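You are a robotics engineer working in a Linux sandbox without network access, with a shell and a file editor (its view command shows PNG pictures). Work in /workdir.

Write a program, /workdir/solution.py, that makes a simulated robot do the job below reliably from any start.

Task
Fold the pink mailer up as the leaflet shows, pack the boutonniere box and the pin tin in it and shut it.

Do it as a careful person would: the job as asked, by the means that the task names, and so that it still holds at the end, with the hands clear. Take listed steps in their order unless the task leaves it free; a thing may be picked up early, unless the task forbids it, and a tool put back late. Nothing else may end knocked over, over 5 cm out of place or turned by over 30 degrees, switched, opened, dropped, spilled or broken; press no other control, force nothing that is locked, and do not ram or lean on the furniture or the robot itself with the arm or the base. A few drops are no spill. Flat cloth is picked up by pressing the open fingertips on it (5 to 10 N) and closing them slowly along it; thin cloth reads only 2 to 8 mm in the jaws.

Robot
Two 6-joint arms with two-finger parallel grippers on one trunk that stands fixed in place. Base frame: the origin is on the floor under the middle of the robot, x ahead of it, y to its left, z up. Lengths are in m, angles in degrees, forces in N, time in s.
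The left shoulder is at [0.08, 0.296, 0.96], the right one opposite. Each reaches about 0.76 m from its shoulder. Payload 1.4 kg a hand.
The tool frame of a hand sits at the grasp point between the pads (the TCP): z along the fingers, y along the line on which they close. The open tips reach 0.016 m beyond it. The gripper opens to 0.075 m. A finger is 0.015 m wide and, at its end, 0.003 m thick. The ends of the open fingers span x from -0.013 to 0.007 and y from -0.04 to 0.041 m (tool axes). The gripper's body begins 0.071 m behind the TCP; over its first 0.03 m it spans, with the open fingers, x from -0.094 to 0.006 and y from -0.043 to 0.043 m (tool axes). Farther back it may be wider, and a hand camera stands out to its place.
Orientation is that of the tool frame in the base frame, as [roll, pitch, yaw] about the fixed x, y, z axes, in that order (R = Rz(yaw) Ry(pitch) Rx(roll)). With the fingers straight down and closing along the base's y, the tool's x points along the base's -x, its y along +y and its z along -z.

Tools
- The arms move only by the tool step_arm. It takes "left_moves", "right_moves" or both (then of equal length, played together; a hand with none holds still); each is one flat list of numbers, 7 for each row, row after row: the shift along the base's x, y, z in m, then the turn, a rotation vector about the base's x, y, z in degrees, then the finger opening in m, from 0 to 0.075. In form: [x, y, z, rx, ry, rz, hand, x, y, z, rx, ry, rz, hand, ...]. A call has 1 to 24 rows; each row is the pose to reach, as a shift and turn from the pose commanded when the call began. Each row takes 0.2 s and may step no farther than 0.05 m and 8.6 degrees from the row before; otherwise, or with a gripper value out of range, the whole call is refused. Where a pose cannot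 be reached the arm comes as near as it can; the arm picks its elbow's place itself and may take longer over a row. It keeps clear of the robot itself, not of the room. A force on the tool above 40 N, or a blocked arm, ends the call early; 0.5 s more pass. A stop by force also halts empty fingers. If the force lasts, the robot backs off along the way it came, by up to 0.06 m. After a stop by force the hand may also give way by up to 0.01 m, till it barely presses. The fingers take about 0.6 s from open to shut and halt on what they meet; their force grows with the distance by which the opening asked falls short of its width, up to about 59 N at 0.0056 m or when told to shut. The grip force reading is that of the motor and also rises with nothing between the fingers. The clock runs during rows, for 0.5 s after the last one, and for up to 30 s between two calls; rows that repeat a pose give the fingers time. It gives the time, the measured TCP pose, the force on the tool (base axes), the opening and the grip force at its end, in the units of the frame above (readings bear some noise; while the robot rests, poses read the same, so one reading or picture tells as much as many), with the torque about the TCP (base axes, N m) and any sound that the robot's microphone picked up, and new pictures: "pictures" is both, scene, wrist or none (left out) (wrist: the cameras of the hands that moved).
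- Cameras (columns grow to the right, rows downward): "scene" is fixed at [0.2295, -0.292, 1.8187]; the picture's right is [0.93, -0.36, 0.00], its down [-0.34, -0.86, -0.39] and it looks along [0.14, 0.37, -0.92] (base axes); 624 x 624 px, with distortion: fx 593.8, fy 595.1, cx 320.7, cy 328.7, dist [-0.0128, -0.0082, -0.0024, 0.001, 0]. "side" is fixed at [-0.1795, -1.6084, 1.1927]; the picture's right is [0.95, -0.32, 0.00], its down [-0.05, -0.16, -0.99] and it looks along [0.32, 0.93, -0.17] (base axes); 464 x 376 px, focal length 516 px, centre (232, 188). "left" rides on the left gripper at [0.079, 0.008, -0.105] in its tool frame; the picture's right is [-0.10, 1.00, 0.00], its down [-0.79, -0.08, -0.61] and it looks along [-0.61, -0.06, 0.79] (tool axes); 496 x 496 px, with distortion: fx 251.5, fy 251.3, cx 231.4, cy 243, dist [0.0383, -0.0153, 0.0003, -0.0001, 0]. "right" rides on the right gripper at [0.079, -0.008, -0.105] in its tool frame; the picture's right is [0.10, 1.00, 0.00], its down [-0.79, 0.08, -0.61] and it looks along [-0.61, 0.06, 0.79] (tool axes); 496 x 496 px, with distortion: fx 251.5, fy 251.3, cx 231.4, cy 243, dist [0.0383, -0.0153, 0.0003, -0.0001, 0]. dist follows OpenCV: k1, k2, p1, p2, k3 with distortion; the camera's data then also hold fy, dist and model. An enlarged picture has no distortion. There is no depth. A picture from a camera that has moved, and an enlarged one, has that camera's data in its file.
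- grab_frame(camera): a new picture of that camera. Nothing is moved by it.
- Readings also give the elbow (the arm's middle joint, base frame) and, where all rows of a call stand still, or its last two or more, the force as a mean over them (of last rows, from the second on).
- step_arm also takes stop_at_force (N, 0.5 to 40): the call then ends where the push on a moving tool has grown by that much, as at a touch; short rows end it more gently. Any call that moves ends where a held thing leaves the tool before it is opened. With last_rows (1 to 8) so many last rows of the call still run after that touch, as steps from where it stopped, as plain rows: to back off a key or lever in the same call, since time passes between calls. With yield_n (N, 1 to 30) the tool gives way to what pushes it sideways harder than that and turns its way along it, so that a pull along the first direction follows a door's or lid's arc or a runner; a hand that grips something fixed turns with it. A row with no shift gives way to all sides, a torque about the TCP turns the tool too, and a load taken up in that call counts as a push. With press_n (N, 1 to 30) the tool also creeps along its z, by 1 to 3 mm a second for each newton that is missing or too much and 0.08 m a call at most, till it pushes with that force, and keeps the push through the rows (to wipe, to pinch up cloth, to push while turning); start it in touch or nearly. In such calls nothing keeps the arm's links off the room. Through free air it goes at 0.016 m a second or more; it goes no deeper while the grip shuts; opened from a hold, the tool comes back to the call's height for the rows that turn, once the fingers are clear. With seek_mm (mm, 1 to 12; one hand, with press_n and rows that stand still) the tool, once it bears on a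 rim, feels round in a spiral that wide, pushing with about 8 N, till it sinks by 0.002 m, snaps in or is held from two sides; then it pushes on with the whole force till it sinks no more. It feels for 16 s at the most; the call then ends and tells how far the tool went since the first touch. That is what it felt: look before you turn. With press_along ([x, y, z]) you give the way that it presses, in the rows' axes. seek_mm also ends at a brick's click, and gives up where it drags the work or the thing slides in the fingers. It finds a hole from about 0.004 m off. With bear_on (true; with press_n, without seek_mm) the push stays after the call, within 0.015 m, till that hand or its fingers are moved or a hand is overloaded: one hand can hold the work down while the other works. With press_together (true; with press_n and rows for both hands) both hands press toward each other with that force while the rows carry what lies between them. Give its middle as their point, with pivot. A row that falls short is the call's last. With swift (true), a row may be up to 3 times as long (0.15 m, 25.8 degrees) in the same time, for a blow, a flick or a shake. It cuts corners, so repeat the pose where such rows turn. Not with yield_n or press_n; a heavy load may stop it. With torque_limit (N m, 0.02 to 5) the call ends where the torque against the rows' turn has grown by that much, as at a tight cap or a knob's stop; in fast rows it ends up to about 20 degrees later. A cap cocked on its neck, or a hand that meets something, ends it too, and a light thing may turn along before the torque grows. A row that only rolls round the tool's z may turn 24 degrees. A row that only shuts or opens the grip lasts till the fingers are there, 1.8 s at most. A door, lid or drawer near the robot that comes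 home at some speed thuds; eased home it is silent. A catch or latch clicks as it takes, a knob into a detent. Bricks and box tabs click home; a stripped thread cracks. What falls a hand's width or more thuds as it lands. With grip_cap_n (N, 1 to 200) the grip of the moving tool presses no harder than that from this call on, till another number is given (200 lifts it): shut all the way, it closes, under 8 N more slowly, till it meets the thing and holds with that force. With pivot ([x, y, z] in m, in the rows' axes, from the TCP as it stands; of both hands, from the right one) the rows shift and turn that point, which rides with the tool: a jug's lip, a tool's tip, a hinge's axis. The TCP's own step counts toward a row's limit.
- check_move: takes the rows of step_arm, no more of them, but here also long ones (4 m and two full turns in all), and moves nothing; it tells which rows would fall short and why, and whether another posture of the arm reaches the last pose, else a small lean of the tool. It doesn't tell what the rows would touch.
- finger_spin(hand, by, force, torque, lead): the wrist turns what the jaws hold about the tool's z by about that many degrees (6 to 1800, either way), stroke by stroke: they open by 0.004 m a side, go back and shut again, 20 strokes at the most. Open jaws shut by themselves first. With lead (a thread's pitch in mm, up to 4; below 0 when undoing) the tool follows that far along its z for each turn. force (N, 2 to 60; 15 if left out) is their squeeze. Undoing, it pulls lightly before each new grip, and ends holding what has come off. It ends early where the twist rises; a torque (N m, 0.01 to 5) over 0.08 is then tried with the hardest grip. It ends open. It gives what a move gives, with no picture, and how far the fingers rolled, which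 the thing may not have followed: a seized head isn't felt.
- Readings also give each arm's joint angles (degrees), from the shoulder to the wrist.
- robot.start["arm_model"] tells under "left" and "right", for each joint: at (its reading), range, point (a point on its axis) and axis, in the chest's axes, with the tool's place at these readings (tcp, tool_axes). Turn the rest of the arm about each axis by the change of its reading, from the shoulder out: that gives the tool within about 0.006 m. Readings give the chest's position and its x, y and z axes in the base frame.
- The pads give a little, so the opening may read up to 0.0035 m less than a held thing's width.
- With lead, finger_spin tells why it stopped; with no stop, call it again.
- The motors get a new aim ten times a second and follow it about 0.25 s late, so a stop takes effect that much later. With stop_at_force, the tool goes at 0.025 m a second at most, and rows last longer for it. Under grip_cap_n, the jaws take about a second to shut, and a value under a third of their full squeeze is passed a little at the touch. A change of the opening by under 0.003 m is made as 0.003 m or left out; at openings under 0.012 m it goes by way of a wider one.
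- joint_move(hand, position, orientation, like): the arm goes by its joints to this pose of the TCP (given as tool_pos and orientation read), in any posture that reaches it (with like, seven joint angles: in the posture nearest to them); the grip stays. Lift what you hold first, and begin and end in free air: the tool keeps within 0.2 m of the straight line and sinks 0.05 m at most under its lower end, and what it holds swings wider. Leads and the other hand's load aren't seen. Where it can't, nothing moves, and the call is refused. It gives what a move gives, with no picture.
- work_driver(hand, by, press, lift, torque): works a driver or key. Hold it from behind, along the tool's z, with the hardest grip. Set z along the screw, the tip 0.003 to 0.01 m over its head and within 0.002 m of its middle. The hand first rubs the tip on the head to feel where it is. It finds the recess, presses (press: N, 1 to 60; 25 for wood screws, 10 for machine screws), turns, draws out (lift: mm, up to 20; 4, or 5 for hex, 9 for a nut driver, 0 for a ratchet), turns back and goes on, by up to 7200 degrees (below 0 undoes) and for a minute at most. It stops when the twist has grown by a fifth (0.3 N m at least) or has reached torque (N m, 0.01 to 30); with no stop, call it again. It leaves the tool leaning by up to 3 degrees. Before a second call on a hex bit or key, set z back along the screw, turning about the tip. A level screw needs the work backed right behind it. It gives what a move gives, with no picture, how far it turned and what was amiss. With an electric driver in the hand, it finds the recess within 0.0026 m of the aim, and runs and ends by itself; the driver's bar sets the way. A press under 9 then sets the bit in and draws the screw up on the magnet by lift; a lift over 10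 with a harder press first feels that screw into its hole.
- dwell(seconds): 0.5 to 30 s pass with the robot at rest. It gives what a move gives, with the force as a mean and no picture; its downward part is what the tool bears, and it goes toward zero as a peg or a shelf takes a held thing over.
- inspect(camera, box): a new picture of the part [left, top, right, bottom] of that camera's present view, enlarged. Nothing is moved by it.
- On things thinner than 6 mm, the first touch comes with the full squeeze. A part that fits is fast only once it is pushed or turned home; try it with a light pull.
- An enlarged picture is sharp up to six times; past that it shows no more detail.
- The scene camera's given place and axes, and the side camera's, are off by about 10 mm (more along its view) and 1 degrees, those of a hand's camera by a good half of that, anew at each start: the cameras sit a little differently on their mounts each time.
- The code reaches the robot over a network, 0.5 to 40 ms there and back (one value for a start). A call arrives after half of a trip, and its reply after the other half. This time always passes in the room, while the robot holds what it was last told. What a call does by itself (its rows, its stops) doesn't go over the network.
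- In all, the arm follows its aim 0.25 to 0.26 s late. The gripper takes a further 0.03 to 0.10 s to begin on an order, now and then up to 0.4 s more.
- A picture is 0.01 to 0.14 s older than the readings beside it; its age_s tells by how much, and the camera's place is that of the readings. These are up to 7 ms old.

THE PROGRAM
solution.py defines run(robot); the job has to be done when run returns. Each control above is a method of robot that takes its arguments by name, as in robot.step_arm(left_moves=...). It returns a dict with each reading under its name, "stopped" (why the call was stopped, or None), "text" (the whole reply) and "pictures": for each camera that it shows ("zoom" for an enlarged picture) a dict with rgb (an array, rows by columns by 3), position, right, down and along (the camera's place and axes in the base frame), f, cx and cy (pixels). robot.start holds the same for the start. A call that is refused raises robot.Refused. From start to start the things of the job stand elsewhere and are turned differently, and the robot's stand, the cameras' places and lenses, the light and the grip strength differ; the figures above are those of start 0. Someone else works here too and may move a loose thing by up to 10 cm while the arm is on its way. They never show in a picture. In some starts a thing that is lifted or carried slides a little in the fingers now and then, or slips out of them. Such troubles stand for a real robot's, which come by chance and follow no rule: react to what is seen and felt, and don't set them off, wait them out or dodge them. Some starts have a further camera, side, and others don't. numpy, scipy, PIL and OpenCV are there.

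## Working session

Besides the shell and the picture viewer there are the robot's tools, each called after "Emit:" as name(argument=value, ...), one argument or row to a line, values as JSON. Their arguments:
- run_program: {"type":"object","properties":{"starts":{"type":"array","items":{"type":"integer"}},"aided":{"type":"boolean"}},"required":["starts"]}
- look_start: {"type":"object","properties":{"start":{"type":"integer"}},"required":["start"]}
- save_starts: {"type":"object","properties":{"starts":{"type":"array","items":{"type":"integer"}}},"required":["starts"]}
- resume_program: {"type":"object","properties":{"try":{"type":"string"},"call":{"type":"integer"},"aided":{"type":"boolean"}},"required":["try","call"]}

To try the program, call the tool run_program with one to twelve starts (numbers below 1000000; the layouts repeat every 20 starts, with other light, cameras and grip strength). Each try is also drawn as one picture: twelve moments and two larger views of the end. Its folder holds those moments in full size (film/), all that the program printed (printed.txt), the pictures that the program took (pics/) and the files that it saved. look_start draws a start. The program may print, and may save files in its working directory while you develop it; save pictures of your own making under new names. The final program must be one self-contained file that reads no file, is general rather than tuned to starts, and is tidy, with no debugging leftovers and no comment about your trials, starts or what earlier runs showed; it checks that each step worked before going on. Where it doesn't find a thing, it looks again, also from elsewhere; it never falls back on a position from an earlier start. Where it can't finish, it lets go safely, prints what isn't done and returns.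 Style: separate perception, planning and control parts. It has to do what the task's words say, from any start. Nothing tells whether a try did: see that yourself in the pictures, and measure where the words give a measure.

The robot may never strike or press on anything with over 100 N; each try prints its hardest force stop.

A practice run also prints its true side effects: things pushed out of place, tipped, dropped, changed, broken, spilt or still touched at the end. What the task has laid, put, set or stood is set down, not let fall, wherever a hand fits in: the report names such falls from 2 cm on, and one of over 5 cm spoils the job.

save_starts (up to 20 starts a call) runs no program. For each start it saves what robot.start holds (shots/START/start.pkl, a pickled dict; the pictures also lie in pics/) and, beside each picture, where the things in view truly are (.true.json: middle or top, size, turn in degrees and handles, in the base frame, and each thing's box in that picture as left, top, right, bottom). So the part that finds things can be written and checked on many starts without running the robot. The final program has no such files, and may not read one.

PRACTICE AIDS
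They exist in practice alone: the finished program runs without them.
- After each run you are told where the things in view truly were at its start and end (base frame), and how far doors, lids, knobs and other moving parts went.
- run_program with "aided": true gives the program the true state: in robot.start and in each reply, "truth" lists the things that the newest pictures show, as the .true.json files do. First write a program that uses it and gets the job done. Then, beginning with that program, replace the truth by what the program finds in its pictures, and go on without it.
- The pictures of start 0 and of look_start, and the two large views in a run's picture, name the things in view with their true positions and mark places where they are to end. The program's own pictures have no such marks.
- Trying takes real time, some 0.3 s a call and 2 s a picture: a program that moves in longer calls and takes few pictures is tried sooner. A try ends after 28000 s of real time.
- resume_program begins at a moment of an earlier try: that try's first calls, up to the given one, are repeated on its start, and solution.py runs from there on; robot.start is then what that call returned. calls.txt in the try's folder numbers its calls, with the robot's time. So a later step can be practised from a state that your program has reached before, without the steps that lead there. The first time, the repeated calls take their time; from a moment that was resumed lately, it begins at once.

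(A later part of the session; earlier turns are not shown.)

Emit:
run_program(
  starts=[20,21,25,39,23,24,26,29,30,31,33,35],
  aided=true,
)

```text
start 20: the program ran to its end; ended at 1742 s after 1262 calls; force stops 3, the hardest at 40 N; side effects: none; picture: runs/076_start20/film.png
truly, at the start (base frame, m): pink mailer middle [0.404, 0.147, 0.731], turned -116.0 degrees; boutonniere box middle [0.572, -0.164, 0.742], turned -158.0 degrees; pink mailer inside top [0.407, 0.146, 0.733], turned -116.0 degrees; pin tin middle [0.299, 0.377, 0.739], turned 121.0 degrees; short cream rose middle [0.296, 0.483, 0.808], turned -90.0 degrees; short cream rose middle [0.386, 0.483, 0.808], turned -90.0 degrees; pink mailer left front ear middle [0.373, 0.285, 0.731], turned to -0.0 degrees (shut 90.0, open 0.0); pink mailer front wall middle [0.324, 0.186, 0.731], turned to 0.0 degrees (shut 90.0, open 0.0); short red rose middle [0.296, 0.559, 0.808], turned -90.0 degrees; short red rose middle [0.386, 0.559, 0.808], turned -90.0 degrees; pink mailer left outer wall middle [0.456, 0.256, 0.731], turned to -0.0 degrees (shut 90.0, open 0.0); pink mailer left wall top middle [0.472, 0.289, 0.731], turned to 0.0 degrees (shut 90.0, open 0.0); pink mailer left inner wall middle [0.487, 0.32, 0.731], turned to 0.0 degrees (shut 90.0, open 0.0); rose rack middle [0.34, 0.522, 0.755], turned -90.0 degrees; pink mailer right front ear middle [0.277, 0.087, 0.731], turned to -0.0 degrees (shut 90.0, open 0.0); pink mailer left back ear middle [0.53, 0.208, 0.731], turned to 0.0 degrees (shut 90.0, open 0.0)
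truly, at the end (base frame, m): pink mailer middle [0.521, -0.025, 0.731], turned -89.0 degrees; boutonniere box middle [0.521, -0.058, 0.745], turned -178.0 degrees; pink mailer inside top [0.525, -0.025, 0.733], turned -89.0 degrees; pin tin middle [0.514, 0.007, 0.742], turned 42.0 degrees; pink mailer right front ear middle [0.491, -0.11, 0.762], turned to 89.5 degrees (shut 90.0, open 0.0); pink mailer right wall top middle [0.522, -0.11, 0.797], turned to 80.9 degrees (shut 90.0, open 0.0); pink mailer right outer wall middle [0.522, -0.114, 0.764], turned to 89.7 degrees (shut 90.0, open 0.0); pink mailer right lid wing middle [0.518, -0.101, 0.808], turned to 91.9 degrees (shut 90.0, open 0.0); pink mailer right inner wall middle [0.522, -0.106, 0.766], turned to 98.4 degrees (shut 90.0, open 0.0); pink mailer front wall middle [0.465, -0.026, 0.764], turned to 91.0 degrees (shut 90.0, open 0.0); pink mailer tuck flap middle [0.457, -0.026, 0.854], turned to 42.5 degrees (shut 90.0, open 0.0); pink mailer right back ear middle [0.553, -0.11, 0.762], turned to 89.5 degrees (shut 90.0, open 0.0); pink mailer lid middle [0.531, -0.025, 0.827], turned to 54.6 degrees (shut 90.0, open 0.0); pink mailer back wall middle [0.577, -0.024, 0.764], turned to 91.2 degrees (shut 90.0, open 0.0); pink mailer left front ear middle [0.489, 0.06, 0.762], turned to 89.5 degrees (shut 90.0, open 0.0); pink mailer left lid wing middle [0.516, 0.052, 0.808], turned to 89.8 degrees (shut 90.0, open 0.0)
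truly, parts that move: pink mailer left front ear turns from 90 (shut) to 0 (open) degrees: -0 at the start, -19.9 to 153.3 on the way, 89.5 at the end; pink mailer front wall turns from 90 (shut) to 0 (open) degrees: 0 at the start, 0 to 143.6 on the way, 91 at the end; pink mailer left outer wall turns from 90 (shut) to 0 (open) degrees: -0 at the start, -0.1 to 90.5 on the way, 89.7 at the end; pink mailer left wall top turns from 90 (shut) to 0 (open) degrees: 0 at the start, -1.6 to 95.5 on the way, 80.4 at the end; pink mailer left inner wall turns from 90 (shut) to 0 (open) degrees: 0 at the start, 0 to 110.5 on the way, 98.9 at the end; pink mailer right front ear turns from 90 (shut) to 0 (open) degrees: -0 at the start, -51.4 to 154.5 on the way, 89.5 at the end; pink mailer left back ear turns from 90 (shut) to 0 (open) degrees: 0 at the start, -58.8 to 156.3 on the way, 89.6 at the end; pink mailer back wall turns from 90 (shut) to 0 (open) degrees: -0 at the start, -0.1 to 145.5 on the way, 91.2 at the end
UNFINISHED tuck in and shut the lid the lid is not quite shut

start 21: the program ran to its end; ended at 1376 s after 1022 calls; force stops 3, the hardest at 45 N; side effects: none; picture: runs/076_start21/film.png
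truly, at the start (base frame, m): pink mailer middle [0.412, 0.027, 0.731], turned -53.0 degrees; boutonniere box middle [0.647, -0.196, 0.742], turned -101.0 degrees; pink mailer inside top [0.416, 0.03, 0.733], turned -53.0 degrees; pin tin middle [0.509, 0.418, 0.739], turned -42.0 degrees; pink mailer left inner wall middle [0.296, 0.18, 0.731], turned to 0.0 degrees (shut 90.0, open 0.0); pink mailer left wall top middle [0.317, 0.152, 0.731], turned to 0.0 degrees (shut 90.0, open 0.0); pink mailer left outer wall middle [0.339, 0.123, 0.731], turned to -0.0 degrees (shut 90.0, open 0.0); pink mailer left back ear middle [0.415, 0.168, 0.731], turned to 0.0 degrees (shut 90.0, open 0.0); pink mailer left lid wing middle [0.491, 0.215, 0.731], turned to 0.0 degrees (shut 90.0, open 0.0); pink mailer left front ear middle [0.276, 0.061, 0.731], turned to -0.0 degrees (shut 90.0, open 0.0); pink mailer back wall middle [0.483, 0.082, 0.731], turned to -0.0 degrees (shut 90.0, open 0.0); pink mailer lid middle [0.552, 0.135, 0.731], turned to -0.0 degrees (shut 90.0, open 0.0); short cream rose middle [0.386, 0.483, 0.808], turned -90.0 degrees; short cream rose middle [0.296, 0.483, 0.808], turned -90.0 degrees; pink mailer front wall middle [0.342, -0.027, 0.731], turned to 0.0 degrees (shut 90.0, open 0.0); pink mailer tuck flap middle [0.619, 0.186, 0.731], turned to -0.0 degrees (shut 90.0, open 0.0)
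truly, at the end (base frame, m): pink mailer middle [0.4, 0.017, 0.788], turned -114.0 degrees; boutonniere box middle [0.536, -0.179, 0.742], turned 175.0 degrees; pink mailer inside top [0.402, 0.017, 0.784], turned -114.0 degrees; pin tin middle [0.509, 0.418, 0.739], turned -42.0 degrees; pink mailer left front ear middle [0.463, 0.083, 0.819], turned to 89.5 degrees (shut 90.0, open 0.0); pink mailer right front ear middle [0.394, -0.073, 0.819], turned to 89.5 degrees (shut 90.0, open 0.0); pink mailer left outer wall middle [0.466, 0.085, 0.788], turned to 89.7 degrees (shut 90.0, open 0.0); pink mailer left inner wall middle [0.465, 0.078, 0.788], turned to 98.6 degrees (shut 90.0, open 0.0); pink mailer right wall top middle [0.426, -0.087, 0.788], turned to 80.6 degrees (shut 90.0, open 0.0); pink mailer right outer wall middle [0.394, -0.077, 0.788], turned to 89.7 degrees (shut 90.0, open 0.0); pink mailer right inner wall middle [0.399, -0.071, 0.788], turned to 98.7 degrees (shut 90.0, open 0.0); pink mailer left back ear middle [0.463, 0.083, 0.757], turned to 89.6 degrees (shut 90.0, open 0.0); pink mailer left wall top middle [0.495, 0.069, 0.788], turned to 80.7 degrees (shut 90.0, open 0.0); pink mailer front wall middle [0.43, 0.004, 0.844], turned to 91.1 degrees (shut 90.0, open 0.0); pink mailer right back ear middle [0.394, -0.073, 0.757], turned to 89.5 degrees (shut 90.0, open 0.0); pink mailer right lid wing middle [0.469, -0.124, 0.732], turned to 0.8 degrees (shut 90.0, open 0.0)
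truly, parts that move: pink mailer left inner wall turns from 90 (shut) to 0 (open) degrees: 0 at the start, 0 to 109.7 on the way, 98.6 at the end; pink mailer left wall top turns from 90 (shut) to 0 (open) degrees: 0 at the start, -1.3 to 98.4 on the way, 80.7 at the end; pink mailer left outer wall turns from 90 (shut) to 0 (open) degrees: -0 at the start, -0.2 to 90.5 on the way, 89.7 at the end; pink mailer left back ear turns from 90 (shut) to 0 (open) degrees: 0 at the start, -53.9 to 159.1 on the way, 89.6 at the end; pink mailer left lid wing turns from 90 (shut) to 0 (open) degrees: 0 at the start, -31.8 to 54.3 on the way, -6.9 at the end; pink mailer left front ear turns from 90 (shut) to 0 (open) degrees: -0 at the start, -24.5 to 152.9 on the way, 89.5 at the end; pink mailer back wall turns from 90 (shut) to 0 (open) degrees: -0 at the start, -0.1 to 145.4 on the way, 90.5 at the end; pink mailer lid turns from 90 (shut) to 0 (open) degrees: -0 at the start, -12.2 to 13 on the way, -0.6 at the end
UNFINISHED pack the boutonniere box stopped in row 2 (right hand): the force on the tool passed its limit at 43 N (the readings are from after the stop); the commanded pose is now the measured one

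start 25: the program ran to its end; ended at 1492 s after 1134 calls; force stops 0; side effects: none; picture: runs/076_start25/film.png
truly, at the start (base frame, m): pink mailer middle [0.301, 0.092, 0.731], turned -95.0 degrees; boutonniere box middle [0.494, -0.122, 0.742], turned -41.0 degrees; pink mailer inside top [0.305, 0.092, 0.733], turned -95.0 degrees; pin tin middle [0.287, 0.394, 0.739], turned 136.0 degrees; pink mailer left inner wall middle [0.316, 0.283, 0.731], turned to 0.0 degrees (shut 90.0, open 0.0); pink mailer left wall top middle [0.314, 0.248, 0.731], turned to 0.0 degrees (shut 90.0, open 0.0); pink mailer left back ear middle [0.397, 0.195, 0.731], turned to 0.0 degrees (shut 90.0, open 0.0); pink mailer left outer wall middle [0.311, 0.212, 0.731], turned to -0.0 degrees (shut 90.0, open 0.0); short cream rose middle [0.286, 0.483, 0.808], turned -90.0 degrees; pink mailer left lid wing middle [0.485, 0.178, 0.731], turned to 0.0 degrees (shut 90.0, open 0.0); pink mailer left front ear middle [0.223, 0.209, 0.731], turned to -0.0 degrees (shut 90.0, open 0.0); pink mailer back wall middle [0.39, 0.085, 0.731], turned to -0.0 degrees (shut 90.0, open 0.0); short cream rose middle [0.196, 0.483, 0.808], turned -90.0 degrees; pink mailer lid middle [0.477, 0.078, 0.731], turned to -0.0 degrees (shut 90.0, open 0.0); short red rose middle [0.286, 0.559, 0.808], turned -90.0 degrees; leaflet middle [0.679, 0.175, 0.863], turned -78.0 degrees
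truly, at the end (base frame, m): pink mailer middle [0.431, -0.018, 0.731], turned -89.0 degrees; boutonniere box middle [0.432, -0.049, 0.745], turned 1.0 degrees; pink mailer inside top [0.435, -0.018, 0.733], turned -89.0 degrees; pin tin middle [0.429, 0.01, 0.742], turned 58.0 degrees; pink mailer left wall top middle [0.429, 0.067, 0.797], turned to 80.8 degrees (shut 90.0, open 0.0); pink mailer right wall top middle [0.432, -0.103, 0.797], turned to 80.9 degrees (shut 90.0, open 0.0); pink mailer left front ear middle [0.398, 0.067, 0.763], turned to 89.5 degrees (shut 90.0, open 0.0); pink mailer right front ear middle [0.4, -0.104, 0.763], turned to 89.8 degrees (shut 90.0, open 0.0); pink mailer left outer wall middle [0.429, 0.07, 0.764], turned to 89.6 degrees (shut 90.0, open 0.0); pink mailer right outer wall middle [0.432, -0.107, 0.764], turned to 89.7 degrees (shut 90.0, open 0.0); pink mailer left inner wall middle [0.43, 0.063, 0.766], turned to 98.5 degrees (shut 90.0, open 0.0); pink mailer left lid wing middle [0.431, 0.058, 0.771], turned to 92.1 degrees (shut 90.0, open 0.0); pink mailer right inner wall middle [0.431, -0.1, 0.766], turned to 98.4 degrees (shut 90.0, open 0.0); pink mailer right lid wing middle [0.432, -0.095, 0.771], turned to 91.0 degrees (shut 90.0, open 0.0); pink mailer left back ear middle [0.46, 0.067, 0.762], turned to 89.5 degrees (shut 90.0, open 0.0); pink mailer right back ear middle [0.462, -0.103, 0.762], turned to 89.8 degrees (shut 90.0, open 0.0)
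truly, parts that move: pink mailer left inner wall turns from 90 (shut) to 0 (open) degrees: 0 at the start, 0 to 110.3 on the way, 98.5 at the end; pink mailer left wall top turns from 90 (shut) to 0 (open) degrees: 0 at the start, -1.5 to 98.7 on the way, 80.8 at the end; pink mailer left back ear turns from 90 (shut) to 0 (open) degrees: 0 at the start, -41.5 to 156.1 on the way, 89.5 at the end; pink mailer left outer wall turns from 90 (shut) to 0 (open) degrees: -0 at the start, -0.1 to 91.4 on the way, 89.6 at the end; pink mailer left lid wing turns from 90 (shut) to 0 (open) degrees: 0 at the start, -4.1 to 154.5 on the way, 92.1 at the end; pink mailer left front ear turns from 90 (shut) to 0 (open) degrees: -0 at the start, -19 to 153.9 on the way, 89.5 at the end; pink mailer back wall turns from 90 (shut) to 0 (open) degrees: -0 at the start, -0.1 to 145.5 on the way, 91 at the end; pink mailer lid turns from 90 (shut) to 0 (open) degrees: -0 at the start, -6.7 to 91 on the way, 90.9 at the end
ok [438.2  -8.4   1.6] d[7.6 9.9 0.8] F=89 B=90 L=88(91?) K=87 lFE=90 lBE=90 lO=90 lT=80 lI=99 lW=93 rFE=90 rBE=90 rO=90 rT=80 rI=99 rW=92

start 39: the program ran to its end; ended at 208 s after 160 calls; force stops 0; side effects: none; picture: runs/076_start39/film.png
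truly, at the start (base frame, m): pink mailer middle [0.387, 0.118, 0.731], turned -123.0 degrees; boutonniere box middle [0.55, -0.2, 0.742], turned -56.0 degrees; pink mailer inside top [0.39, 0.116, 0.733], turned -123.0 degrees; pin tin middle [0.375, 0.327, 0.739], turned 10.0 degrees; pink mailer front wall middle [0.313, 0.167, 0.731], turned to 0.0 degrees (shut 90.0, open 0.0); pink mailer right front ear middle [0.253, 0.075, 0.731], turned to -0.0 degrees (shut 90.0, open 0.0); pink mailer left front ear middle [0.374, 0.259, 0.731], turned to -0.0 degrees (shut 90.0, open 0.0); pink mailer right outer wall middle [0.321, 0.017, 0.731], turned to -0.0 degrees (shut 90.0, open 0.0); pink mailer left outer wall middle [0.453, 0.22, 0.731], turned to -0.0 degrees (shut 90.0, open 0.0); pink mailer right wall top middle [0.301, -0.013, 0.731], turned to 0.0 degrees (shut 90.0, open 0.0); pink mailer left wall top middle [0.473, 0.25, 0.731], turned to 0.0 degrees (shut 90.0, open 0.0); pink mailer back wall middle [0.462, 0.07, 0.731], turned to -0.0 degrees (shut 90.0, open 0.0); short cream rose middle [0.296, 0.483, 0.808], turned -90.0 degrees; pink mailer right inner wall middle [0.282, -0.042, 0.731], turned to 0.0 degrees (shut 90.0, open 0.0); pink mailer right back ear middle [0.4, -0.022, 0.731], turned to 0.0 degrees (shut 90.0, open 0.0); pink mailer left inner wall middle [0.492, 0.279, 0.731], turned to 0.0 degrees (shut 90.0, open 0.0)
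truly, at the end (base frame, m): pink mailer middle [0.36, -0.001, 0.732], turned -88.0 degrees; boutonniere box middle [0.707, -0.23, 0.742], turned -2.0 degrees; pink mailer inside top [0.364, -0.001, 0.733], turned -88.0 degrees; pin tin middle [0.375, 0.327, 0.739], turned 10.0 degrees; pink mailer left inner wall middle [0.352, 0.191, 0.732], turned to 0.1 degrees (shut 90.0, open 0.0); pink mailer right inner wall middle [0.369, -0.193, 0.732], turned to 0.1 degrees (shut 90.0, open 0.0); pink mailer left wall top middle [0.354, 0.156, 0.732], turned to 0.2 degrees (shut 90.0, open 0.0); pink mailer right wall top middle [0.367, -0.158, 0.732], turned to 0.1 degrees (shut 90.0, open 0.0); pink mailer left outer wall middle [0.355, 0.12, 0.732], turned to 0.4 degrees (shut 90.0, open 0.0); pink mailer right outer wall middle [0.366, -0.122, 0.732], turned to 0.1 degrees (shut 90.0, open 0.0); pink mailer left back ear middle [0.443, 0.113, 0.732], turned to 0.7 degrees (shut 90.0, open 0.0); pink mailer right front ear middle [0.278, -0.115, 0.732], turned to 0.0 degrees (shut 90.0, open 0.0); pink mailer left front ear middle [0.268, 0.105, 0.732], turned to 0.7 degrees (shut 90.0, open 0.0); pink mailer right back ear middle [0.453, -0.107, 0.732], turned to 0.2 degrees (shut 90.0, open 0.0); short cream rose middle [0.386, 0.483, 0.808], turned -90.0 degrees; pink mailer left lid wing middle [0.533, 0.108, 0.732], turned to 0.8 degrees (shut 90.0, open 0.0)
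truly, parts that move: pink mailer front wall turns from 90 (shut) to 0 (open) degrees: 0 at the start, 0 to 0 on the way, 0 at the end; pink mailer right front ear turns from 90 (shut) to 0 (open) degrees: -0 at the start, -0 to -0 on the way, 0 at the end; pink mailer left front ear turns from 90 (shut) to 0 (open) degrees: -0 at the start, -0 to 0.7 on the way, 0.7 at the end; pink mailer right outer wall turns from 90 (shut) to 0 (open) degrees: -0 at the start, -0 to 0.1 on the way, 0.1 at the end; pink mailer left outer wall turns from 90 (shut) to 0 (open) degrees: -0 at the start, -0 to 0.5 on the way, 0.4 at the end; pink mailer right wall top turns from 90 (shut) to 0 (open) degrees: 0 at the start, 0 to 0.1 on the way, 0.1 at the end; pink mailer left wall top turns from 90 (shut) to 0 (open) degrees: 0 at the start, 0 to 0.2 on the way, 0.2 at the end; pink mailer back wall turns from 90 (shut) to 0 (open) degrees: -0 at the start, -0.1 to 0.2 on the way, 0.1 at the end
UNFINISHED slide the mailer before the robot short

start 23: the program ran to its end; ended at 1524 s after 1181 calls; force stops 1, the hardest at 40 N; side effects: none; picture: runs/076_start23/film.png
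truly, at the start (base frame, m): pink mailer middle [0.357, -0.023, 0.731], turned -95.0 degrees; boutonniere box middle [0.467, -0.245, 0.742], turned 132.0 degrees; pink mailer inside top [0.361, -0.023, 0.733], turned -95.0 degrees; pin tin middle [0.489, 0.353, 0.739], turned 49.0 degrees; pink mailer left front ear middle [0.279, 0.095, 0.731], turned to -0.0 degrees (shut 90.0, open 0.0); pink mailer left outer wall middle [0.368, 0.098, 0.731], turned to -0.0 degrees (shut 90.0, open 0.0); pink mailer left wall top middle [0.371, 0.134, 0.731], turned to 0.0 degrees (shut 90.0, open 0.0); pink mailer left inner wall middle [0.374, 0.169, 0.731], turned to 0.0 degrees (shut 90.0, open 0.0); pink mailer front wall middle [0.269, -0.015, 0.731], turned to 0.0 degrees (shut 90.0, open 0.0); pink mailer left back ear middle [0.454, 0.079, 0.731], turned to 0.0 degrees (shut 90.0, open 0.0); short cream rose middle [0.336, 0.383, 0.808], turned -90.0 degrees; pink mailer back wall middle [0.446, -0.031, 0.731], turned to -0.0 degrees (shut 90.0, open 0.0); short cream rose middle [0.246, 0.383, 0.808], turned -90.0 degrees; pink mailer left lid wing middle [0.542, 0.062, 0.731], turned to 0.0 degrees (shut 90.0, open 0.0); pink mailer right front ear middle [0.26, -0.124, 0.731], turned to -0.0 degrees (shut 90.0, open 0.0); pink mailer right outer wall middle [0.346, -0.143, 0.731], turned to -0.0 degrees (shut 90.0, open 0.0)
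truly, at the end (base frame, m): pink mailer middle [0.436, -0.006, 0.731], turned -94.0 degrees; boutonniere box middle [0.436, -0.036, 0.745], turned 178.0 degrees; pink mailer inside top [0.44, -0.006, 0.733], turned -94.0 degrees; pin tin middle [0.441, 0.023, 0.742], turned 65.0 degrees; short cream rose middle [0.336, 0.383, 0.808], turned -90.0 degrees; pink mailer left wall top middle [0.442, 0.079, 0.797], turned to 80.7 degrees (shut 90.0, open 0.0); pink mailer right wall top middle [0.431, -0.091, 0.797], turned to 80.9 degrees (shut 90.0, open 0.0); pink mailer left front ear middle [0.41, 0.081, 0.763], turned to 89.5 degrees (shut 90.0, open 0.0); pink mailer left outer wall middle [0.442, 0.083, 0.764], turned to 89.6 degrees (shut 90.0, open 0.0); pink mailer left lid wing middle [0.442, 0.072, 0.771], turned to 89.1 degrees (shut 90.0, open 0.0); pink mailer left inner wall middle [0.441, 0.076, 0.766], turned to 98.6 degrees (shut 90.0, open 0.0); pink mailer right front ear middle [0.399, -0.088, 0.763], turned to 89.7 degrees (shut 90.0, open 0.0); pink mailer right outer wall middle [0.43, -0.094, 0.764], turned to 89.6 degrees (shut 90.0, open 0.0); short cream rose middle [0.246, 0.383, 0.808], turned -90.0 degrees; pink mailer right lid wing middle [0.432, -0.082, 0.771], turned to 90.6 degrees (shut 90.0, open 0.0); pink mailer right inner wall middle [0.431, -0.087, 0.766], turned to 98.4 degrees (shut 90.0, open 0.0)
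truly, parts that move: pink mailer left front ear turns from 90 (shut) to 0 (open) degrees: -0 at the start, -21.8 to 154.8 on the way, 89.5 at the end; pink mailer left outer wall turns from 90 (shut) to 0 (open) degrees: -0 at the start, -0.2 to 90.5 on the way, 89.6 at the end; pink mailer left wall top turns from 90 (shut) to 0 (open) degrees: 0 at the start, -1.4 to 98.4 on the way, 80.7 at the end; pink mailer left inner wall turns from 90 (shut) to 0 (open) degrees: 0 at the start, 0 to 110.4 on the way, 98.6 at the end; pink mailer front wall turns from 90 (shut) to 0 (open) degrees: 0 at the start, 0 to 144.3 on the way, 89.3 at the end; pink mailer left back ear turns from 90 (shut) to 0 (open) degrees: 0 at the start, -42.7 to 154.7 on the way, 89.5 at the end; pink mailer back wall turns from 90 (shut) to 0 (open) degrees: -0 at the start, -0.1 to 151.8 on the way, 91 at the end; pink mailer left lid wing turns from 90 (shut) to 0 (open) degrees: 0 at the start, -31.4 to 156.1 on the way, 89.1 at the end
ok [432.9  -1.2  -3.2] d[-3.2  4.5  0.5] F=89 B=90 L=92 K=85(89?) lFE=90 lBE=90 lO=90 lT=80 lI=99 lW=90 rFE=90 rBE=90 rO=90 rT=80 rI=99 rW=91

start 24: the program ran to its end; ended at 1565 s after 1174 calls; force stops 2, the hardest at 40 N; side effects: none; picture: runs/076_start24/film.png
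truly, at the start (base frame, m): pink mailer middle [0.299, 0.078, 0.731], turned -95.0 degrees; boutonniere box middle [0.391, -0.16, 0.742], turned -120.0 degrees; pink mailer inside top [0.303, 0.078, 0.733], turned -95.0 degrees; pin tin middle [0.576, 0.253, 0.739], turned -93.0 degrees; short red rose middle [0.246, 0.559, 0.808], turned -90.0 degrees; short red rose middle [0.336, 0.559, 0.808], turned -90.0 degrees; short cream rose middle [0.246, 0.483, 0.808], turned -90.0 degrees; short cream rose middle [0.336, 0.483, 0.808], turned -90.0 degrees; rose rack middle [0.29, 0.522, 0.755], turned -90.0 degrees; tube cap middle [0.29, 0.682, 0.736], turned -90.0 degrees; tube cap middle [0.29, 0.742, 0.736], turned -90.0 degrees; hat box middle [0.47, 0.772, 0.779], turned -90.0 degrees; pink mailer left inner wall middle [0.314, 0.27, 0.731], turned to 0.0 degrees (shut 90.0, open 0.0); pink mailer left wall top middle [0.311, 0.234, 0.731], turned to 0.0 degrees (shut 90.0, open 0.0); pink mailer right inner wall middle [0.283, -0.113, 0.731], turned to 0.0 degrees (shut 90.0, open 0.0); pink mailer left outer wall middle [0.308, 0.199, 0.731], turned to -0.0 degrees (shut 90.0, open 0.0)
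truly, at the end (base frame, m): pink mailer middle [0.428, -0.012, 0.731], turned -93.0 degrees; boutonniere box middle [0.428, -0.043, 0.745], turned 178.0 degrees; pink mailer inside top [0.432, -0.013, 0.733], turned -93.0 degrees; pin tin middle [0.43, 0.015, 0.742], turned -115.0 degrees; pink mailer left wall top middle [0.433, 0.073, 0.797], turned to 80.6 degrees (shut 90.0, open 0.0); pink mailer right wall top middle [0.424, -0.097, 0.797], turned to 81.2 degrees (shut 90.0, open 0.0); pink mailer left front ear middle [0.401, 0.074, 0.763], turned to 89.5 degrees (shut 90.0, open 0.0); pink mailer left outer wall middle [0.433, 0.076, 0.764], turned to 89.6 degrees (shut 90.0, open 0.0); pink mailer left inner wall middle [0.432, 0.069, 0.766], turned to 98.7 degrees (shut 90.0, open 0.0); pink mailer left lid wing middle [0.433, 0.064, 0.771], turned to 92.2 degrees (shut 90.0, open 0.0); pink mailer right front ear middle [0.393, -0.096, 0.763], turned to 89.8 degrees (shut 90.0, open 0.0); pink mailer right outer wall middle [0.424, -0.101, 0.764], turned to 89.7 degrees (shut 90.0, open 0.0); pink mailer right inner wall middle [0.425, -0.094, 0.766], turned to 98.0 degrees (shut 90.0, open 0.0); pink mailer right lid wing middle [0.426, -0.088, 0.771], turned to 92.4 degrees (shut 90.0, open 0.0); pink mailer left back ear middle [0.463, 0.071, 0.762], turned to 89.5 degrees (shut 90.0, open 0.0); pink mailer right back ear middle [0.455, -0.099, 0.762], turned to 89.9 degrees (shut 90.0, open 0.0)
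truly, parts that move: pink mailer left inner wall turns from 90 (shut) to 0 (open) degrees: 0 at the start, 0 to 110.3 on the way, 98.7 at the end; pink mailer left wall top turns from 90 (shut) to 0 (open) degrees: 0 at the start, -1.6 to 98.2 on the way, 80.6 at the end; pink mailer right inner wall turns from 90 (shut) to 0 (open) degrees: 0 at the start, 0 to 110.5 on the way, 98 at the end; pink mailer left outer wall turns from 90 (shut) to 0 (open) degrees: -0 at the start, -0.2 to 90.5 on the way, 89.6 at the end; pink mailer left back ear turns from 90 (shut) to 0 (open) degrees: 0 at the start, -47.5 to 158 on the way, 89.5 at the end; pink mailer left lid wing turns from 90 (shut) to 0 (open) degrees: 0 at the start, -33.3 to 154.9 on the way, 92.2 at the end; pink mailer back wall turns from 90 (shut) to 0 (open) degrees: -0 at the start, -0.2 to 145.3 on the way, 91 at the end; pink mailer right wall top turns from 90 (shut) to 0 (open) degrees: 0 at the start, -1.7 to 98.8 on the way, 81.2 at the end
ok [429.6  -5.7  -1.9] d[1.2 6.6 0.9] F=89 B=90 L=88(91?) K=94(89?) lFE=90 lBE=90 lO=90 lT=80 lI=99 lW=94 rFE=90 rBE=90 rO=91 rT=80 rI=99 rW=93

start 26: the program ran to its end; ended at 1405 s after 1197 calls; force stops 0; side effects: mailer is still touched; picture: runs/076_start26/film.png
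truly, at the start (base frame, m): pink mailer middle [0.438, 0.139, 0.731], turned -57.0 degrees; boutonniere box middle [0.515, -0.135, 0.742], turned -9.0 degrees; pink mailer inside top [0.441, 0.141, 0.733], turned -57.0 degrees; pin tin middle [0.477, 0.454, 0.739], turned 141.0 degrees; pink mailer left wall top middle [0.352, 0.27, 0.731], turned to 0.0 degrees (shut 90.0, open 0.0); pink mailer left outer wall middle [0.371, 0.24, 0.731], turned to -0.0 degrees (shut 90.0, open 0.0); pink mailer left front ear middle [0.304, 0.183, 0.731], turned to -0.0 degrees (shut 90.0, open 0.0); pink mailer left inner wall middle [0.332, 0.299, 0.731], turned to 0.0 degrees (shut 90.0, open 0.0); pink mailer left back ear middle [0.451, 0.279, 0.731], turned to 0.0 degrees (shut 90.0, open 0.0); pink mailer front wall middle [0.364, 0.09, 0.731], turned to 0.0 degrees (shut 90.0, open 0.0); short cream rose middle [0.296, 0.483, 0.808], turned -90.0 degrees; short cream rose middle [0.386, 0.483, 0.808], turned -90.0 degrees; pink mailer back wall middle [0.512, 0.188, 0.731], turned to -0.0 degrees (shut 90.0, open 0.0); pink mailer left lid wing middle [0.53, 0.32, 0.731], turned to 0.0 degrees (shut 90.0, open 0.0); pink mailer right front ear middle [0.425, -0.001, 0.731], turned to -0.0 degrees (shut 90.0, open 0.0); pink mailer lid middle [0.585, 0.236, 0.731], turned to -0.0 degrees (shut 90.0, open 0.0)
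truly, at the end (base frame, m): pink mailer middle [0.436, -0.001, 0.731], turned -88.0 degrees; boutonniere box middle [0.567, -0.243, 0.742], turned -1.0 degrees; pink mailer inside top [0.44, -0.001, 0.733], turned -88.0 degrees; pin tin middle [0.454, 0.355, 0.739], turned 161.0 degrees; pink mailer right inner wall middle [0.439, -0.083, 0.766], turned to 98.5 degrees (shut 90.0, open 0.0); pink mailer right front ear middle [0.408, -0.088, 0.763], turned to 89.5 degrees (shut 90.0, open 0.0); pink mailer right outer wall middle [0.44, -0.09, 0.764], turned to 89.6 degrees (shut 90.0, open 0.0); pink mailer right back ear middle [0.471, -0.085, 0.763], turned to 89.5 degrees (shut 90.0, open 0.0); pink mailer right wall top middle [0.439, -0.086, 0.797], turned to 80.8 degrees (shut 90.0, open 0.0); pink mailer front wall middle [0.379, -0.004, 0.764], turned to 89.7 degrees (shut 90.0, open 0.0); pink mailer back wall middle [0.493, 0.001, 0.764], turned to 89.7 degrees (shut 90.0, open 0.0); pink mailer left inner wall middle [0.433, 0.08, 0.765], turned to 95.5 degrees (shut 90.0, open 0.0); pink mailer lid middle [0.492, 0.001, 0.851], turned to 1.5 degrees (shut 90.0, open 0.0); pink mailer left front ear middle [0.401, 0.082, 0.763], turned to 89.5 degrees (shut 90.0, open 0.0); pink mailer right lid wing middle [0.496, -0.1, 0.852], turned to 0.2 degrees (shut 90.0, open 0.0); pink mailer left outer wall middle [0.432, 0.087, 0.764], turned to 89.6 degrees (shut 90.0, open 0.0)
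truly, parts that move: pink mailer left wall top turns from 90 (shut) to 0 (open) degrees: 0 at the start, -1.4 to 98.2 on the way, 84.6 at the end; pink mailer left outer wall turns from 90 (shut) to 0 (open) degrees: -0 at the start, -0.2 to 90.5 on the way, 89.6 at the end; pink mailer left front ear turns from 90 (shut) to 0 (open) degrees: -0 at the start, -20.7 to 153.2 on the way, 89.5 at the end; pink mailer left inner wall turns from 90 (shut) to 0 (open) degrees: 0 at the start, 0 to 110.1 on the way, 95.5 at the end; pink mailer left back ear turns from 90 (shut) to 0 (open) degrees: 0 at the start, -57 to 158.1 on the way, 89.5 at the end; pink mailer front wall turns from 90 (shut) to 0 (open) degrees: 0 at the start, 0 to 143.9 on the way, 89.7 at the end; pink mailer back wall turns from 90 (shut) to 0 (open) degrees: -0 at the start, -0.1 to 145.6 on the way, 89.7 at the end; pink mailer left lid wing turns from 90 (shut) to 0 (open) degrees: 0 at the start, -31.8 to 59.9 on the way, -5 at the end
UNFINISHED roll the second side wall a side wall's tabs do not hold

start 29: the program ran to its end; ended at 1687 s after 1285 calls; force stops 0; side effects: none; picture: runs/076_start29/film.png
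truly, at the start (base frame, m): pink mailer middle [0.3, 0.096, 0.731], turned -94.0 degrees; boutonniere box middle [0.432, -0.177, 0.742], turned -165.0 degrees; pink mailer inside top [0.304, 0.095, 0.733], turned -94.0 degrees; pin tin middle [0.28, 0.375, 0.739], turned -76.0 degrees; pink mailer left outer wall middle [0.309, 0.216, 0.731], turned to -0.0 degrees (shut 90.0, open 0.0); pink mailer left wall top middle [0.311, 0.252, 0.731], turned to 0.0 degrees (shut 90.0, open 0.0); pink mailer left inner wall middle [0.313, 0.287, 0.731], turned to 0.0 degrees (shut 90.0, open 0.0); short cream rose middle [0.336, 0.483, 0.808], turned -90.0 degrees; pink mailer left back ear middle [0.395, 0.199, 0.731], turned to 0.0 degrees (shut 90.0, open 0.0); pink mailer left front ear middle [0.22, 0.211, 0.731], turned to -0.0 degrees (shut 90.0, open 0.0); short cream rose middle [0.246, 0.483, 0.808], turned -90.0 degrees; pink mailer back wall middle [0.389, 0.09, 0.731], turned to -0.0 degrees (shut 90.0, open 0.0); pink mailer front wall middle [0.212, 0.102, 0.731], turned to 0.0 degrees (shut 90.0, open 0.0); pink mailer left lid wing middle [0.483, 0.184, 0.731], turned to 0.0 degrees (shut 90.0, open 0.0); pink mailer lid middle [0.476, 0.084, 0.731], turned to -0.0 degrees (shut 90.0, open 0.0); short red rose middle [0.336, 0.559, 0.808], turned -90.0 degrees
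truly, at the end (base frame, m): pink mailer middle [0.439, 0.003, 0.731], turned -93.0 degrees; boutonniere box middle [0.444, -0.028, 0.745], turned 179.0 degrees; pink mailer inside top [0.443, 0.003, 0.733], turned -93.0 degrees; pin tin middle [0.439, 0.031, 0.742], turned -160.0 degrees; pink mailer left wall top middle [0.443, 0.088, 0.797], turned to 80.6 degrees (shut 90.0, open 0.0); pink mailer right wall top middle [0.434, -0.082, 0.797], turned to 80.9 degrees (shut 90.0, open 0.0); pink mailer left front ear middle [0.412, 0.089, 0.763], turned to 89.5 degrees (shut 90.0, open 0.0); pink mailer left outer wall middle [0.443, 0.091, 0.764], turned to 89.6 degrees (shut 90.0, open 0.0); pink mailer left inner wall middle [0.443, 0.084, 0.766], turned to 98.7 degrees (shut 90.0, open 0.0); pink mailer right front ear middle [0.403, -0.08, 0.763], turned to 89.9 degrees (shut 90.0, open 0.0); pink mailer left lid wing middle [0.444, 0.079, 0.771], turned to 91.3 degrees (shut 90.0, open 0.0); pink mailer right outer wall middle [0.434, -0.086, 0.764], turned to 89.7 degrees (shut 90.0, open 0.0); pink mailer right inner wall middle [0.435, -0.079, 0.766], turned to 98.3 degrees (shut 90.0, open 0.0); pink mailer right lid wing middle [0.436, -0.073, 0.771], turned to 92.7 degrees (shut 90.0, open 0.0); pink mailer right back ear middle [0.465, -0.084, 0.762], turned to 90.1 degrees (shut 90.0, open 0.0); pink mailer left back ear middle [0.474, 0.086, 0.762], turned to 89.5 degrees (shut 90.0, open 0.0)
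truly, parts that move: pink mailer left outer wall turns from 90 (shut) to 0 (open) degrees: -0 at the start, -0.2 to 90.5 on the way, 89.6 at the end; pink mailer left wall top turns from 90 (shut) to 0 (open) degrees: 0 at the start, -1.3 to 98.2 on the way, 80.6 at the end; pink mailer left inner wall turns from 90 (shut) to 0 (open) degrees: 0 at the start, 0 to 110.3 on the way, 98.7 at the end; pink mailer left back ear turns from 90 (shut) to 0 (open) degrees: 0 at the start, -47 to 155.3 on the way, 89.5 at the end; pink mailer left front ear turns from 90 (shut) to 0 (open) degrees: -0 at the start, -10.7 to 153.4 on the way, 89.5 at the end; pink mailer back wall turns from 90 (shut) to 0 (open) degrees: -0 at the start, -0.1 to 144.9 on the way, 91 at the end; pink mailer front wall turns from 90 (shut) to 0 (open) degrees: 0 at the start, 0 to 140.2 on the way, 89.3 at the end; pink mailer left lid wing turns from 90 (shut) to 0 (open) degrees: 0 at the start, -33.3 to 153.5 on the way, 91.3 at the end
ok [437.3  -2.7  -4.1] d[-1.5 -5.3 -1.2] F=89 B=90 L=88(91?) K=86(89?) lFE=90 lBE=90 lO=90 lT=80 lI=99 lW=92 rFE=90 rBE=90 rO=90 rT=80 rI=99 rW=93

start 30: the program ran to its end; ended at 1578 s after 1212 calls; force stops 0; side effects: none; picture: runs/076_start30/film.png
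truly, at the start (base frame, m): pink mailer middle [0.317, 0.058, 0.731], turned -116.0 degrees; boutonniere box middle [0.242, -0.27, 0.742], turned 94.0 degrees; pink mailer inside top [0.321, 0.056, 0.733], turned -116.0 degrees; pin tin middle [0.494, 0.301, 0.739], turned 105.0 degrees; pink mailer right back ear middle [0.349, -0.079, 0.731], turned to 0.0 degrees (shut 90.0, open 0.0); pink mailer right outer wall middle [0.265, -0.051, 0.731], turned to -0.0 degrees (shut 90.0, open 0.0); pink mailer right wall top middle [0.249, -0.084, 0.731], turned to 0.0 degrees (shut 90.0, open 0.0); short cream rose middle [0.336, 0.383, 0.808], turned -90.0 degrees; pink mailer right inner wall middle [0.234, -0.115, 0.731], turned to 0.0 degrees (shut 90.0, open 0.0); short cream rose middle [0.246, 0.383, 0.808], turned -90.0 degrees; pink mailer right lid wing middle [0.433, -0.11, 0.731], turned to 0.0 degrees (shut 90.0, open 0.0); pink mailer back wall middle [0.398, 0.019, 0.731], turned to -0.0 degrees (shut 90.0, open 0.0); pink mailer right front ear middle [0.191, -0.003, 0.731], turned to -0.0 degrees (shut 90.0, open 0.0); pink mailer left front ear middle [0.286, 0.195, 0.731], turned to -0.0 degrees (shut 90.0, open 0.0); pink mailer left wall top middle [0.385, 0.199, 0.731], turned to 0.0 degrees (shut 90.0, open 0.0); pink mailer left outer wall middle [0.37, 0.167, 0.731], turned to -0.0 degrees (shut 90.0, open 0.0)
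truly, at the end (base frame, m): pink mailer middle [0.417, -0.008, 0.731], turned -90.0 degrees; boutonniere box middle [0.423, -0.038, 0.745], turned -178.0 degrees; pink mailer inside top [0.421, -0.008, 0.733], turned -90.0 degrees; pin tin middle [0.418, 0.021, 0.742], turned 64.0 degrees; short cream rose middle [0.336, 0.383, 0.808], turned -90.0 degrees; pink mailer right wall top middle [0.417, -0.093, 0.797], turned to 80.6 degrees (shut 90.0, open 0.0); pink mailer left wall top middle [0.416, 0.078, 0.797], turned to 80.8 degrees (shut 90.0, open 0.0); short cream rose middle [0.246, 0.383, 0.808], turned -90.0 degrees; pink mailer right front ear middle [0.386, -0.093, 0.763], turned to 89.7 degrees (shut 90.0, open 0.0); pink mailer left front ear middle [0.384, 0.077, 0.763], turned to 89.5 degrees (shut 90.0, open 0.0); pink mailer right outer wall middle [0.417, -0.096, 0.764], turned to 89.7 degrees (shut 90.0, open 0.0); pink mailer left outer wall middle [0.416, 0.081, 0.764], turned to 89.6 degrees (shut 90.0, open 0.0); pink mailer right inner wall middle [0.417, -0.089, 0.766], turned to 98.6 degrees (shut 90.0, open 0.0); pink mailer right lid wing middle [0.418, -0.084, 0.771], turned to 92.7 degrees (shut 90.0, open 0.0); pink mailer left inner wall middle [0.416, 0.074, 0.766], turned to 98.4 degrees (shut 90.0, open 0.0); pink mailer left lid wing middle [0.417, 0.068, 0.771], turned to 92.5 degrees (shut 90.0, open 0.0)
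truly, parts that move: pink mailer right back ear turns from 90 (shut) to 0 (open) degrees: 0 at the start, -51.4 to 155.3 on the way, 89.7 at the end; pink mailer right outer wall turns from 90 (shut) to 0 (open) degrees: -0 at the start, -0.3 to 90.5 on the way, 89.7 at the end; pink mailer right wall top turns from 90 (shut) to 0 (open) degrees: 0 at the start, -1.6 to 99.2 on the way, 80.6 at the end; pink mailer right inner wall turns from 90 (shut) to 0 (open) degrees: 0 at the start, -0.1 to 110.6 on the way, 98.6 at the end; pink mailer right lid wing turns from 90 (shut) to 0 (open) degrees: 0 at the start, -30.2 to 155.5 on the way, 92.7 at the end; pink mailer back wall turns from 90 (shut) to 0 (open) degrees: -0 at the start, -0.1 to 145.6 on the way, 91 at the end; pink mailer right front ear turns from 90 (shut) to 0 (open) degrees: -0 at the start, -14 to 153.7 on the way, 89.7 at the end; pink mailer left front ear turns from 90 (shut) to 0 (open) degrees: -0 at the start, -14 to 153.5 on the way, 89.5 at the end
ok [421.8  -9.6   0.1] d[ 5.3 -2.  -0.3] F=89 B=89(91?) L=89(91?) K=86(89?) lFE=90 lBE=90 lO=90 lT=80 lI=99 lW=95(92) rFE=90 rBE=90 rO=90 rT=80 rI=99 rW=93

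start 31: the program ran to its end; ended at 1531 s after 1150 calls; force stops 1, the hardest at 40 N; side effects: none; picture: runs/076_start31/film.png
truly, at the start (base frame, m): pink mailer middle [0.31, 0.022, 0.731], turned -104.0 degrees; boutonniere box middle [0.46, -0.26, 0.742], turned -63.0 degrees; pink mailer inside top [0.314, 0.021, 0.733], turned -104.0 degrees; pin tin middle [0.546, 0.275, 0.739], turned -1.0 degrees; short red rose middle [0.336, 0.509, 0.808], turned -90.0 degrees; short red rose middle [0.246, 0.509, 0.808], turned -90.0 degrees; short cream rose middle [0.336, 0.433, 0.808], turned -90.0 degrees; short cream rose middle [0.246, 0.433, 0.808], turned -90.0 degrees; rose rack middle [0.29, 0.472, 0.755], turned -90.0 degrees; pink mailer right back ear middle [0.368, -0.106, 0.731], turned to 0.0 degrees (shut 90.0, open 0.0); tube cap middle [0.29, 0.632, 0.736], turned -90.0 degrees; pink mailer right inner wall middle [0.262, -0.164, 0.731], turned to 0.0 degrees (shut 90.0, open 0.0); pink mailer right wall top middle [0.271, -0.13, 0.731], turned to 0.0 degrees (shut 90.0, open 0.0); pink mailer right outer wall middle [0.28, -0.095, 0.731], turned to -0.0 degrees (shut 90.0, open 0.0); pink mailer right lid wing middle [0.456, -0.12, 0.731], turned to 0.0 degrees (shut 90.0, open 0.0); tube cap middle [0.29, 0.692, 0.736], turned -90.0 degrees
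truly, at the end (base frame, m): pink mailer middle [0.442, -0.006, 0.731], turned -96.0 degrees; boutonniere box middle [0.44, -0.036, 0.745], turned -3.0 degrees; pink mailer inside top [0.446, -0.006, 0.733], turned -96.0 degrees; pin tin middle [0.45, 0.022, 0.742], turned -7.0 degrees; pink mailer right wall top middle [0.434, -0.09, 0.797], turned to 81.3 degrees (shut 90.0, open 0.0); short cream rose middle [0.336, 0.433, 0.808], turned -90.0 degrees; pink mailer left wall top middle [0.451, 0.079, 0.797], turned to 80.6 degrees (shut 90.0, open 0.0); pink mailer right outer wall middle [0.434, -0.094, 0.764], turned to 89.6 degrees (shut 90.0, open 0.0); pink mailer right inner wall middle [0.434, -0.087, 0.766], turned to 98.0 degrees (shut 90.0, open 0.0); pink mailer right lid wing middle [0.436, -0.081, 0.77], turned to 92.3 degrees (shut 90.0, open 0.0); pink mailer left front ear middle [0.419, 0.082, 0.763], turned to 89.5 degrees (shut 90.0, open 0.0); pink mailer right back ear middle [0.465, -0.093, 0.762], turned to 89.5 degrees (shut 90.0, open 0.0); pink mailer left outer wall middle [0.451, 0.083, 0.764], turned to 89.6 degrees (shut 90.0, open 0.0); pink mailer left inner wall middle [0.451, 0.075, 0.766], turned to 98.7 degrees (shut 90.0, open 0.0); pink mailer left lid wing middle [0.451, 0.07, 0.77], turned to 92.0 degrees (shut 90.0, open 0.0); short cream rose middle [0.246, 0.433, 0.808], turned -90.0 degrees
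truly, parts that move: pink mailer right back ear turns from 90 (shut) to 0 (open) degrees: 0 at the start, -54.7 to 158 on the way, 89.5 at the end; pink mailer right inner wall turns from 90 (shut) to 0 (open) degrees: 0 at the start, 0 to 110.3 on the way, 98 at the end; pink mailer right wall top turns from 90 (shut) to 0 (open) degrees: 0 at the start, -1.1 to 98.7 on the way, 81.3 at the end; pink mailer right outer wall turns from 90 (shut) to 0 (open) degrees: -0 at the start, -0.2 to 91.5 on the way, 89.6 at the end; pink mailer right lid wing turns from 90 (shut) to 0 (open) degrees: 0 at the start, 0 to 154.8 on the way, 92.3 at the end; pink mailer left inner wall turns from 90 (shut) to 0 (open) degrees: 0 at the start, 0 to 110 on the way, 98.7 at the end; pink mailer left wall top turns from 90 (shut) to 0 (open) degrees: 0 at the start, -1.6 to 98.3 on the way, 80.6 at the end; pink mailer left outer wall turns from 90 (shut) to 0 (open) degrees: -0 at the start, -0.3 to 90.5 on the way, 89.6 at the end
ok [430.3 -12.1  -6.2] d[-12.2  -6.3  -0.5] F=89 B=90 L=89(92?) K=86(88?) lFE=90 lBE=90 lO=90 lT=80 lI=99 lW=93 rFE=90 rBE=90 rO=90 rT=80 rI=99 rW=93

start 33: the program ran to its end; ended at 1871 s after 1465 calls; force stops 0; side effects: mailer lid is still touched; mailer right dust is still touched; mailer right roll is still touched; mailer right inner is still touched; picture: runs/076_start33/film.png
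truly, at the start (base frame, m): pink mailer middle [0.394, -0.077, 0.731], turned -64.0 degrees; boutonniere box middle [0.489, -0.34, 0.742], turned 12.0 degrees; pink mailer inside top [0.397, -0.075, 0.733], turned -64.0 degrees; pin tin middle [0.59, 0.391, 0.739], turned -145.0 degrees; pink mailer left inner wall middle [0.308, 0.096, 0.731], turned to 0.0 degrees (shut 90.0, open 0.0); pink mailer left wall top middle [0.324, 0.064, 0.731], turned to 0.0 degrees (shut 90.0, open 0.0); pink mailer left back ear middle [0.423, 0.061, 0.731], turned to 0.0 degrees (shut 90.0, open 0.0); pink mailer left outer wall middle [0.34, 0.032, 0.731], turned to -0.0 degrees (shut 90.0, open 0.0); short cream rose middle [0.386, 0.383, 0.808], turned -90.0 degrees; short cream rose middle [0.296, 0.383, 0.808], turned -90.0 degrees; pink mailer left lid wing middle [0.507, 0.093, 0.731], turned to 0.0 degrees (shut 90.0, open 0.0); pink mailer front wall middle [0.314, -0.116, 0.731], turned to 0.0 degrees (shut 90.0, open 0.0); pink mailer right front ear middle [0.364, -0.214, 0.731], turned to -0.0 degrees (shut 90.0, open 0.0); pink mailer left front ear middle [0.266, -0.017, 0.731], turned to -0.0 degrees (shut 90.0, open 0.0); pink mailer right outer wall middle [0.447, -0.185, 0.731], turned to -0.0 degrees (shut 90.0, open 0.0); pink mailer back wall middle [0.473, -0.037, 0.731], turned to -0.0 degrees (shut 90.0, open 0.0)
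truly, at the end (base frame, m): pink mailer middle [0.447, -0.024, 0.731], turned -92.0 degrees; boutonniere box middle [0.45, -0.051, 0.745], turned -2.0 degrees; pink mailer inside top [0.451, -0.024, 0.733], turned -92.0 degrees; pin tin middle [0.446, 0.007, 0.742], turned 173.0 degrees; pink mailer right wall top middle [0.444, -0.109, 0.796], turned to 94.9 degrees (shut 90.0, open 0.0); pink mailer right lid wing middle [0.447, -0.08, 0.793], turned to 151.0 degrees (shut 90.0, open 0.0); pink mailer right inner wall middle [0.444, -0.106, 0.764], turned to 84.4 degrees (shut 90.0, open 0.0); pink mailer right outer wall middle [0.444, -0.113, 0.764], turned to 89.5 degrees (shut 90.0, open 0.0); pink mailer right front ear middle [0.413, -0.108, 0.763], turned to 89.5 degrees (shut 90.0, open 0.0); pink mailer right back ear middle [0.477, -0.11, 0.763], turned to 89.4 degrees (shut 90.0, open 0.0); pink mailer lid middle [0.451, -0.024, 0.805], turned to 83.1 degrees (shut 90.0, open 0.0); pink mailer front wall middle [0.39, -0.023, 0.764], turned to 89.4 degrees (shut 90.0, open 0.0); pink mailer tuck flap middle [0.371, -0.022, 0.827], turned to -20.3 degrees (shut 90.0, open 0.0); pink mailer back wall middle [0.504, -0.026, 0.764], turned to 88.4 degrees (shut 90.0, open 0.0); pink mailer left lid wing middle [0.449, 0.053, 0.781], turned to 89.5 degrees (shut 90.0, open 0.0); pink mailer left wall top middle [0.449, 0.061, 0.797], turned to 81.3 degrees (shut 90.0, open 0.0)
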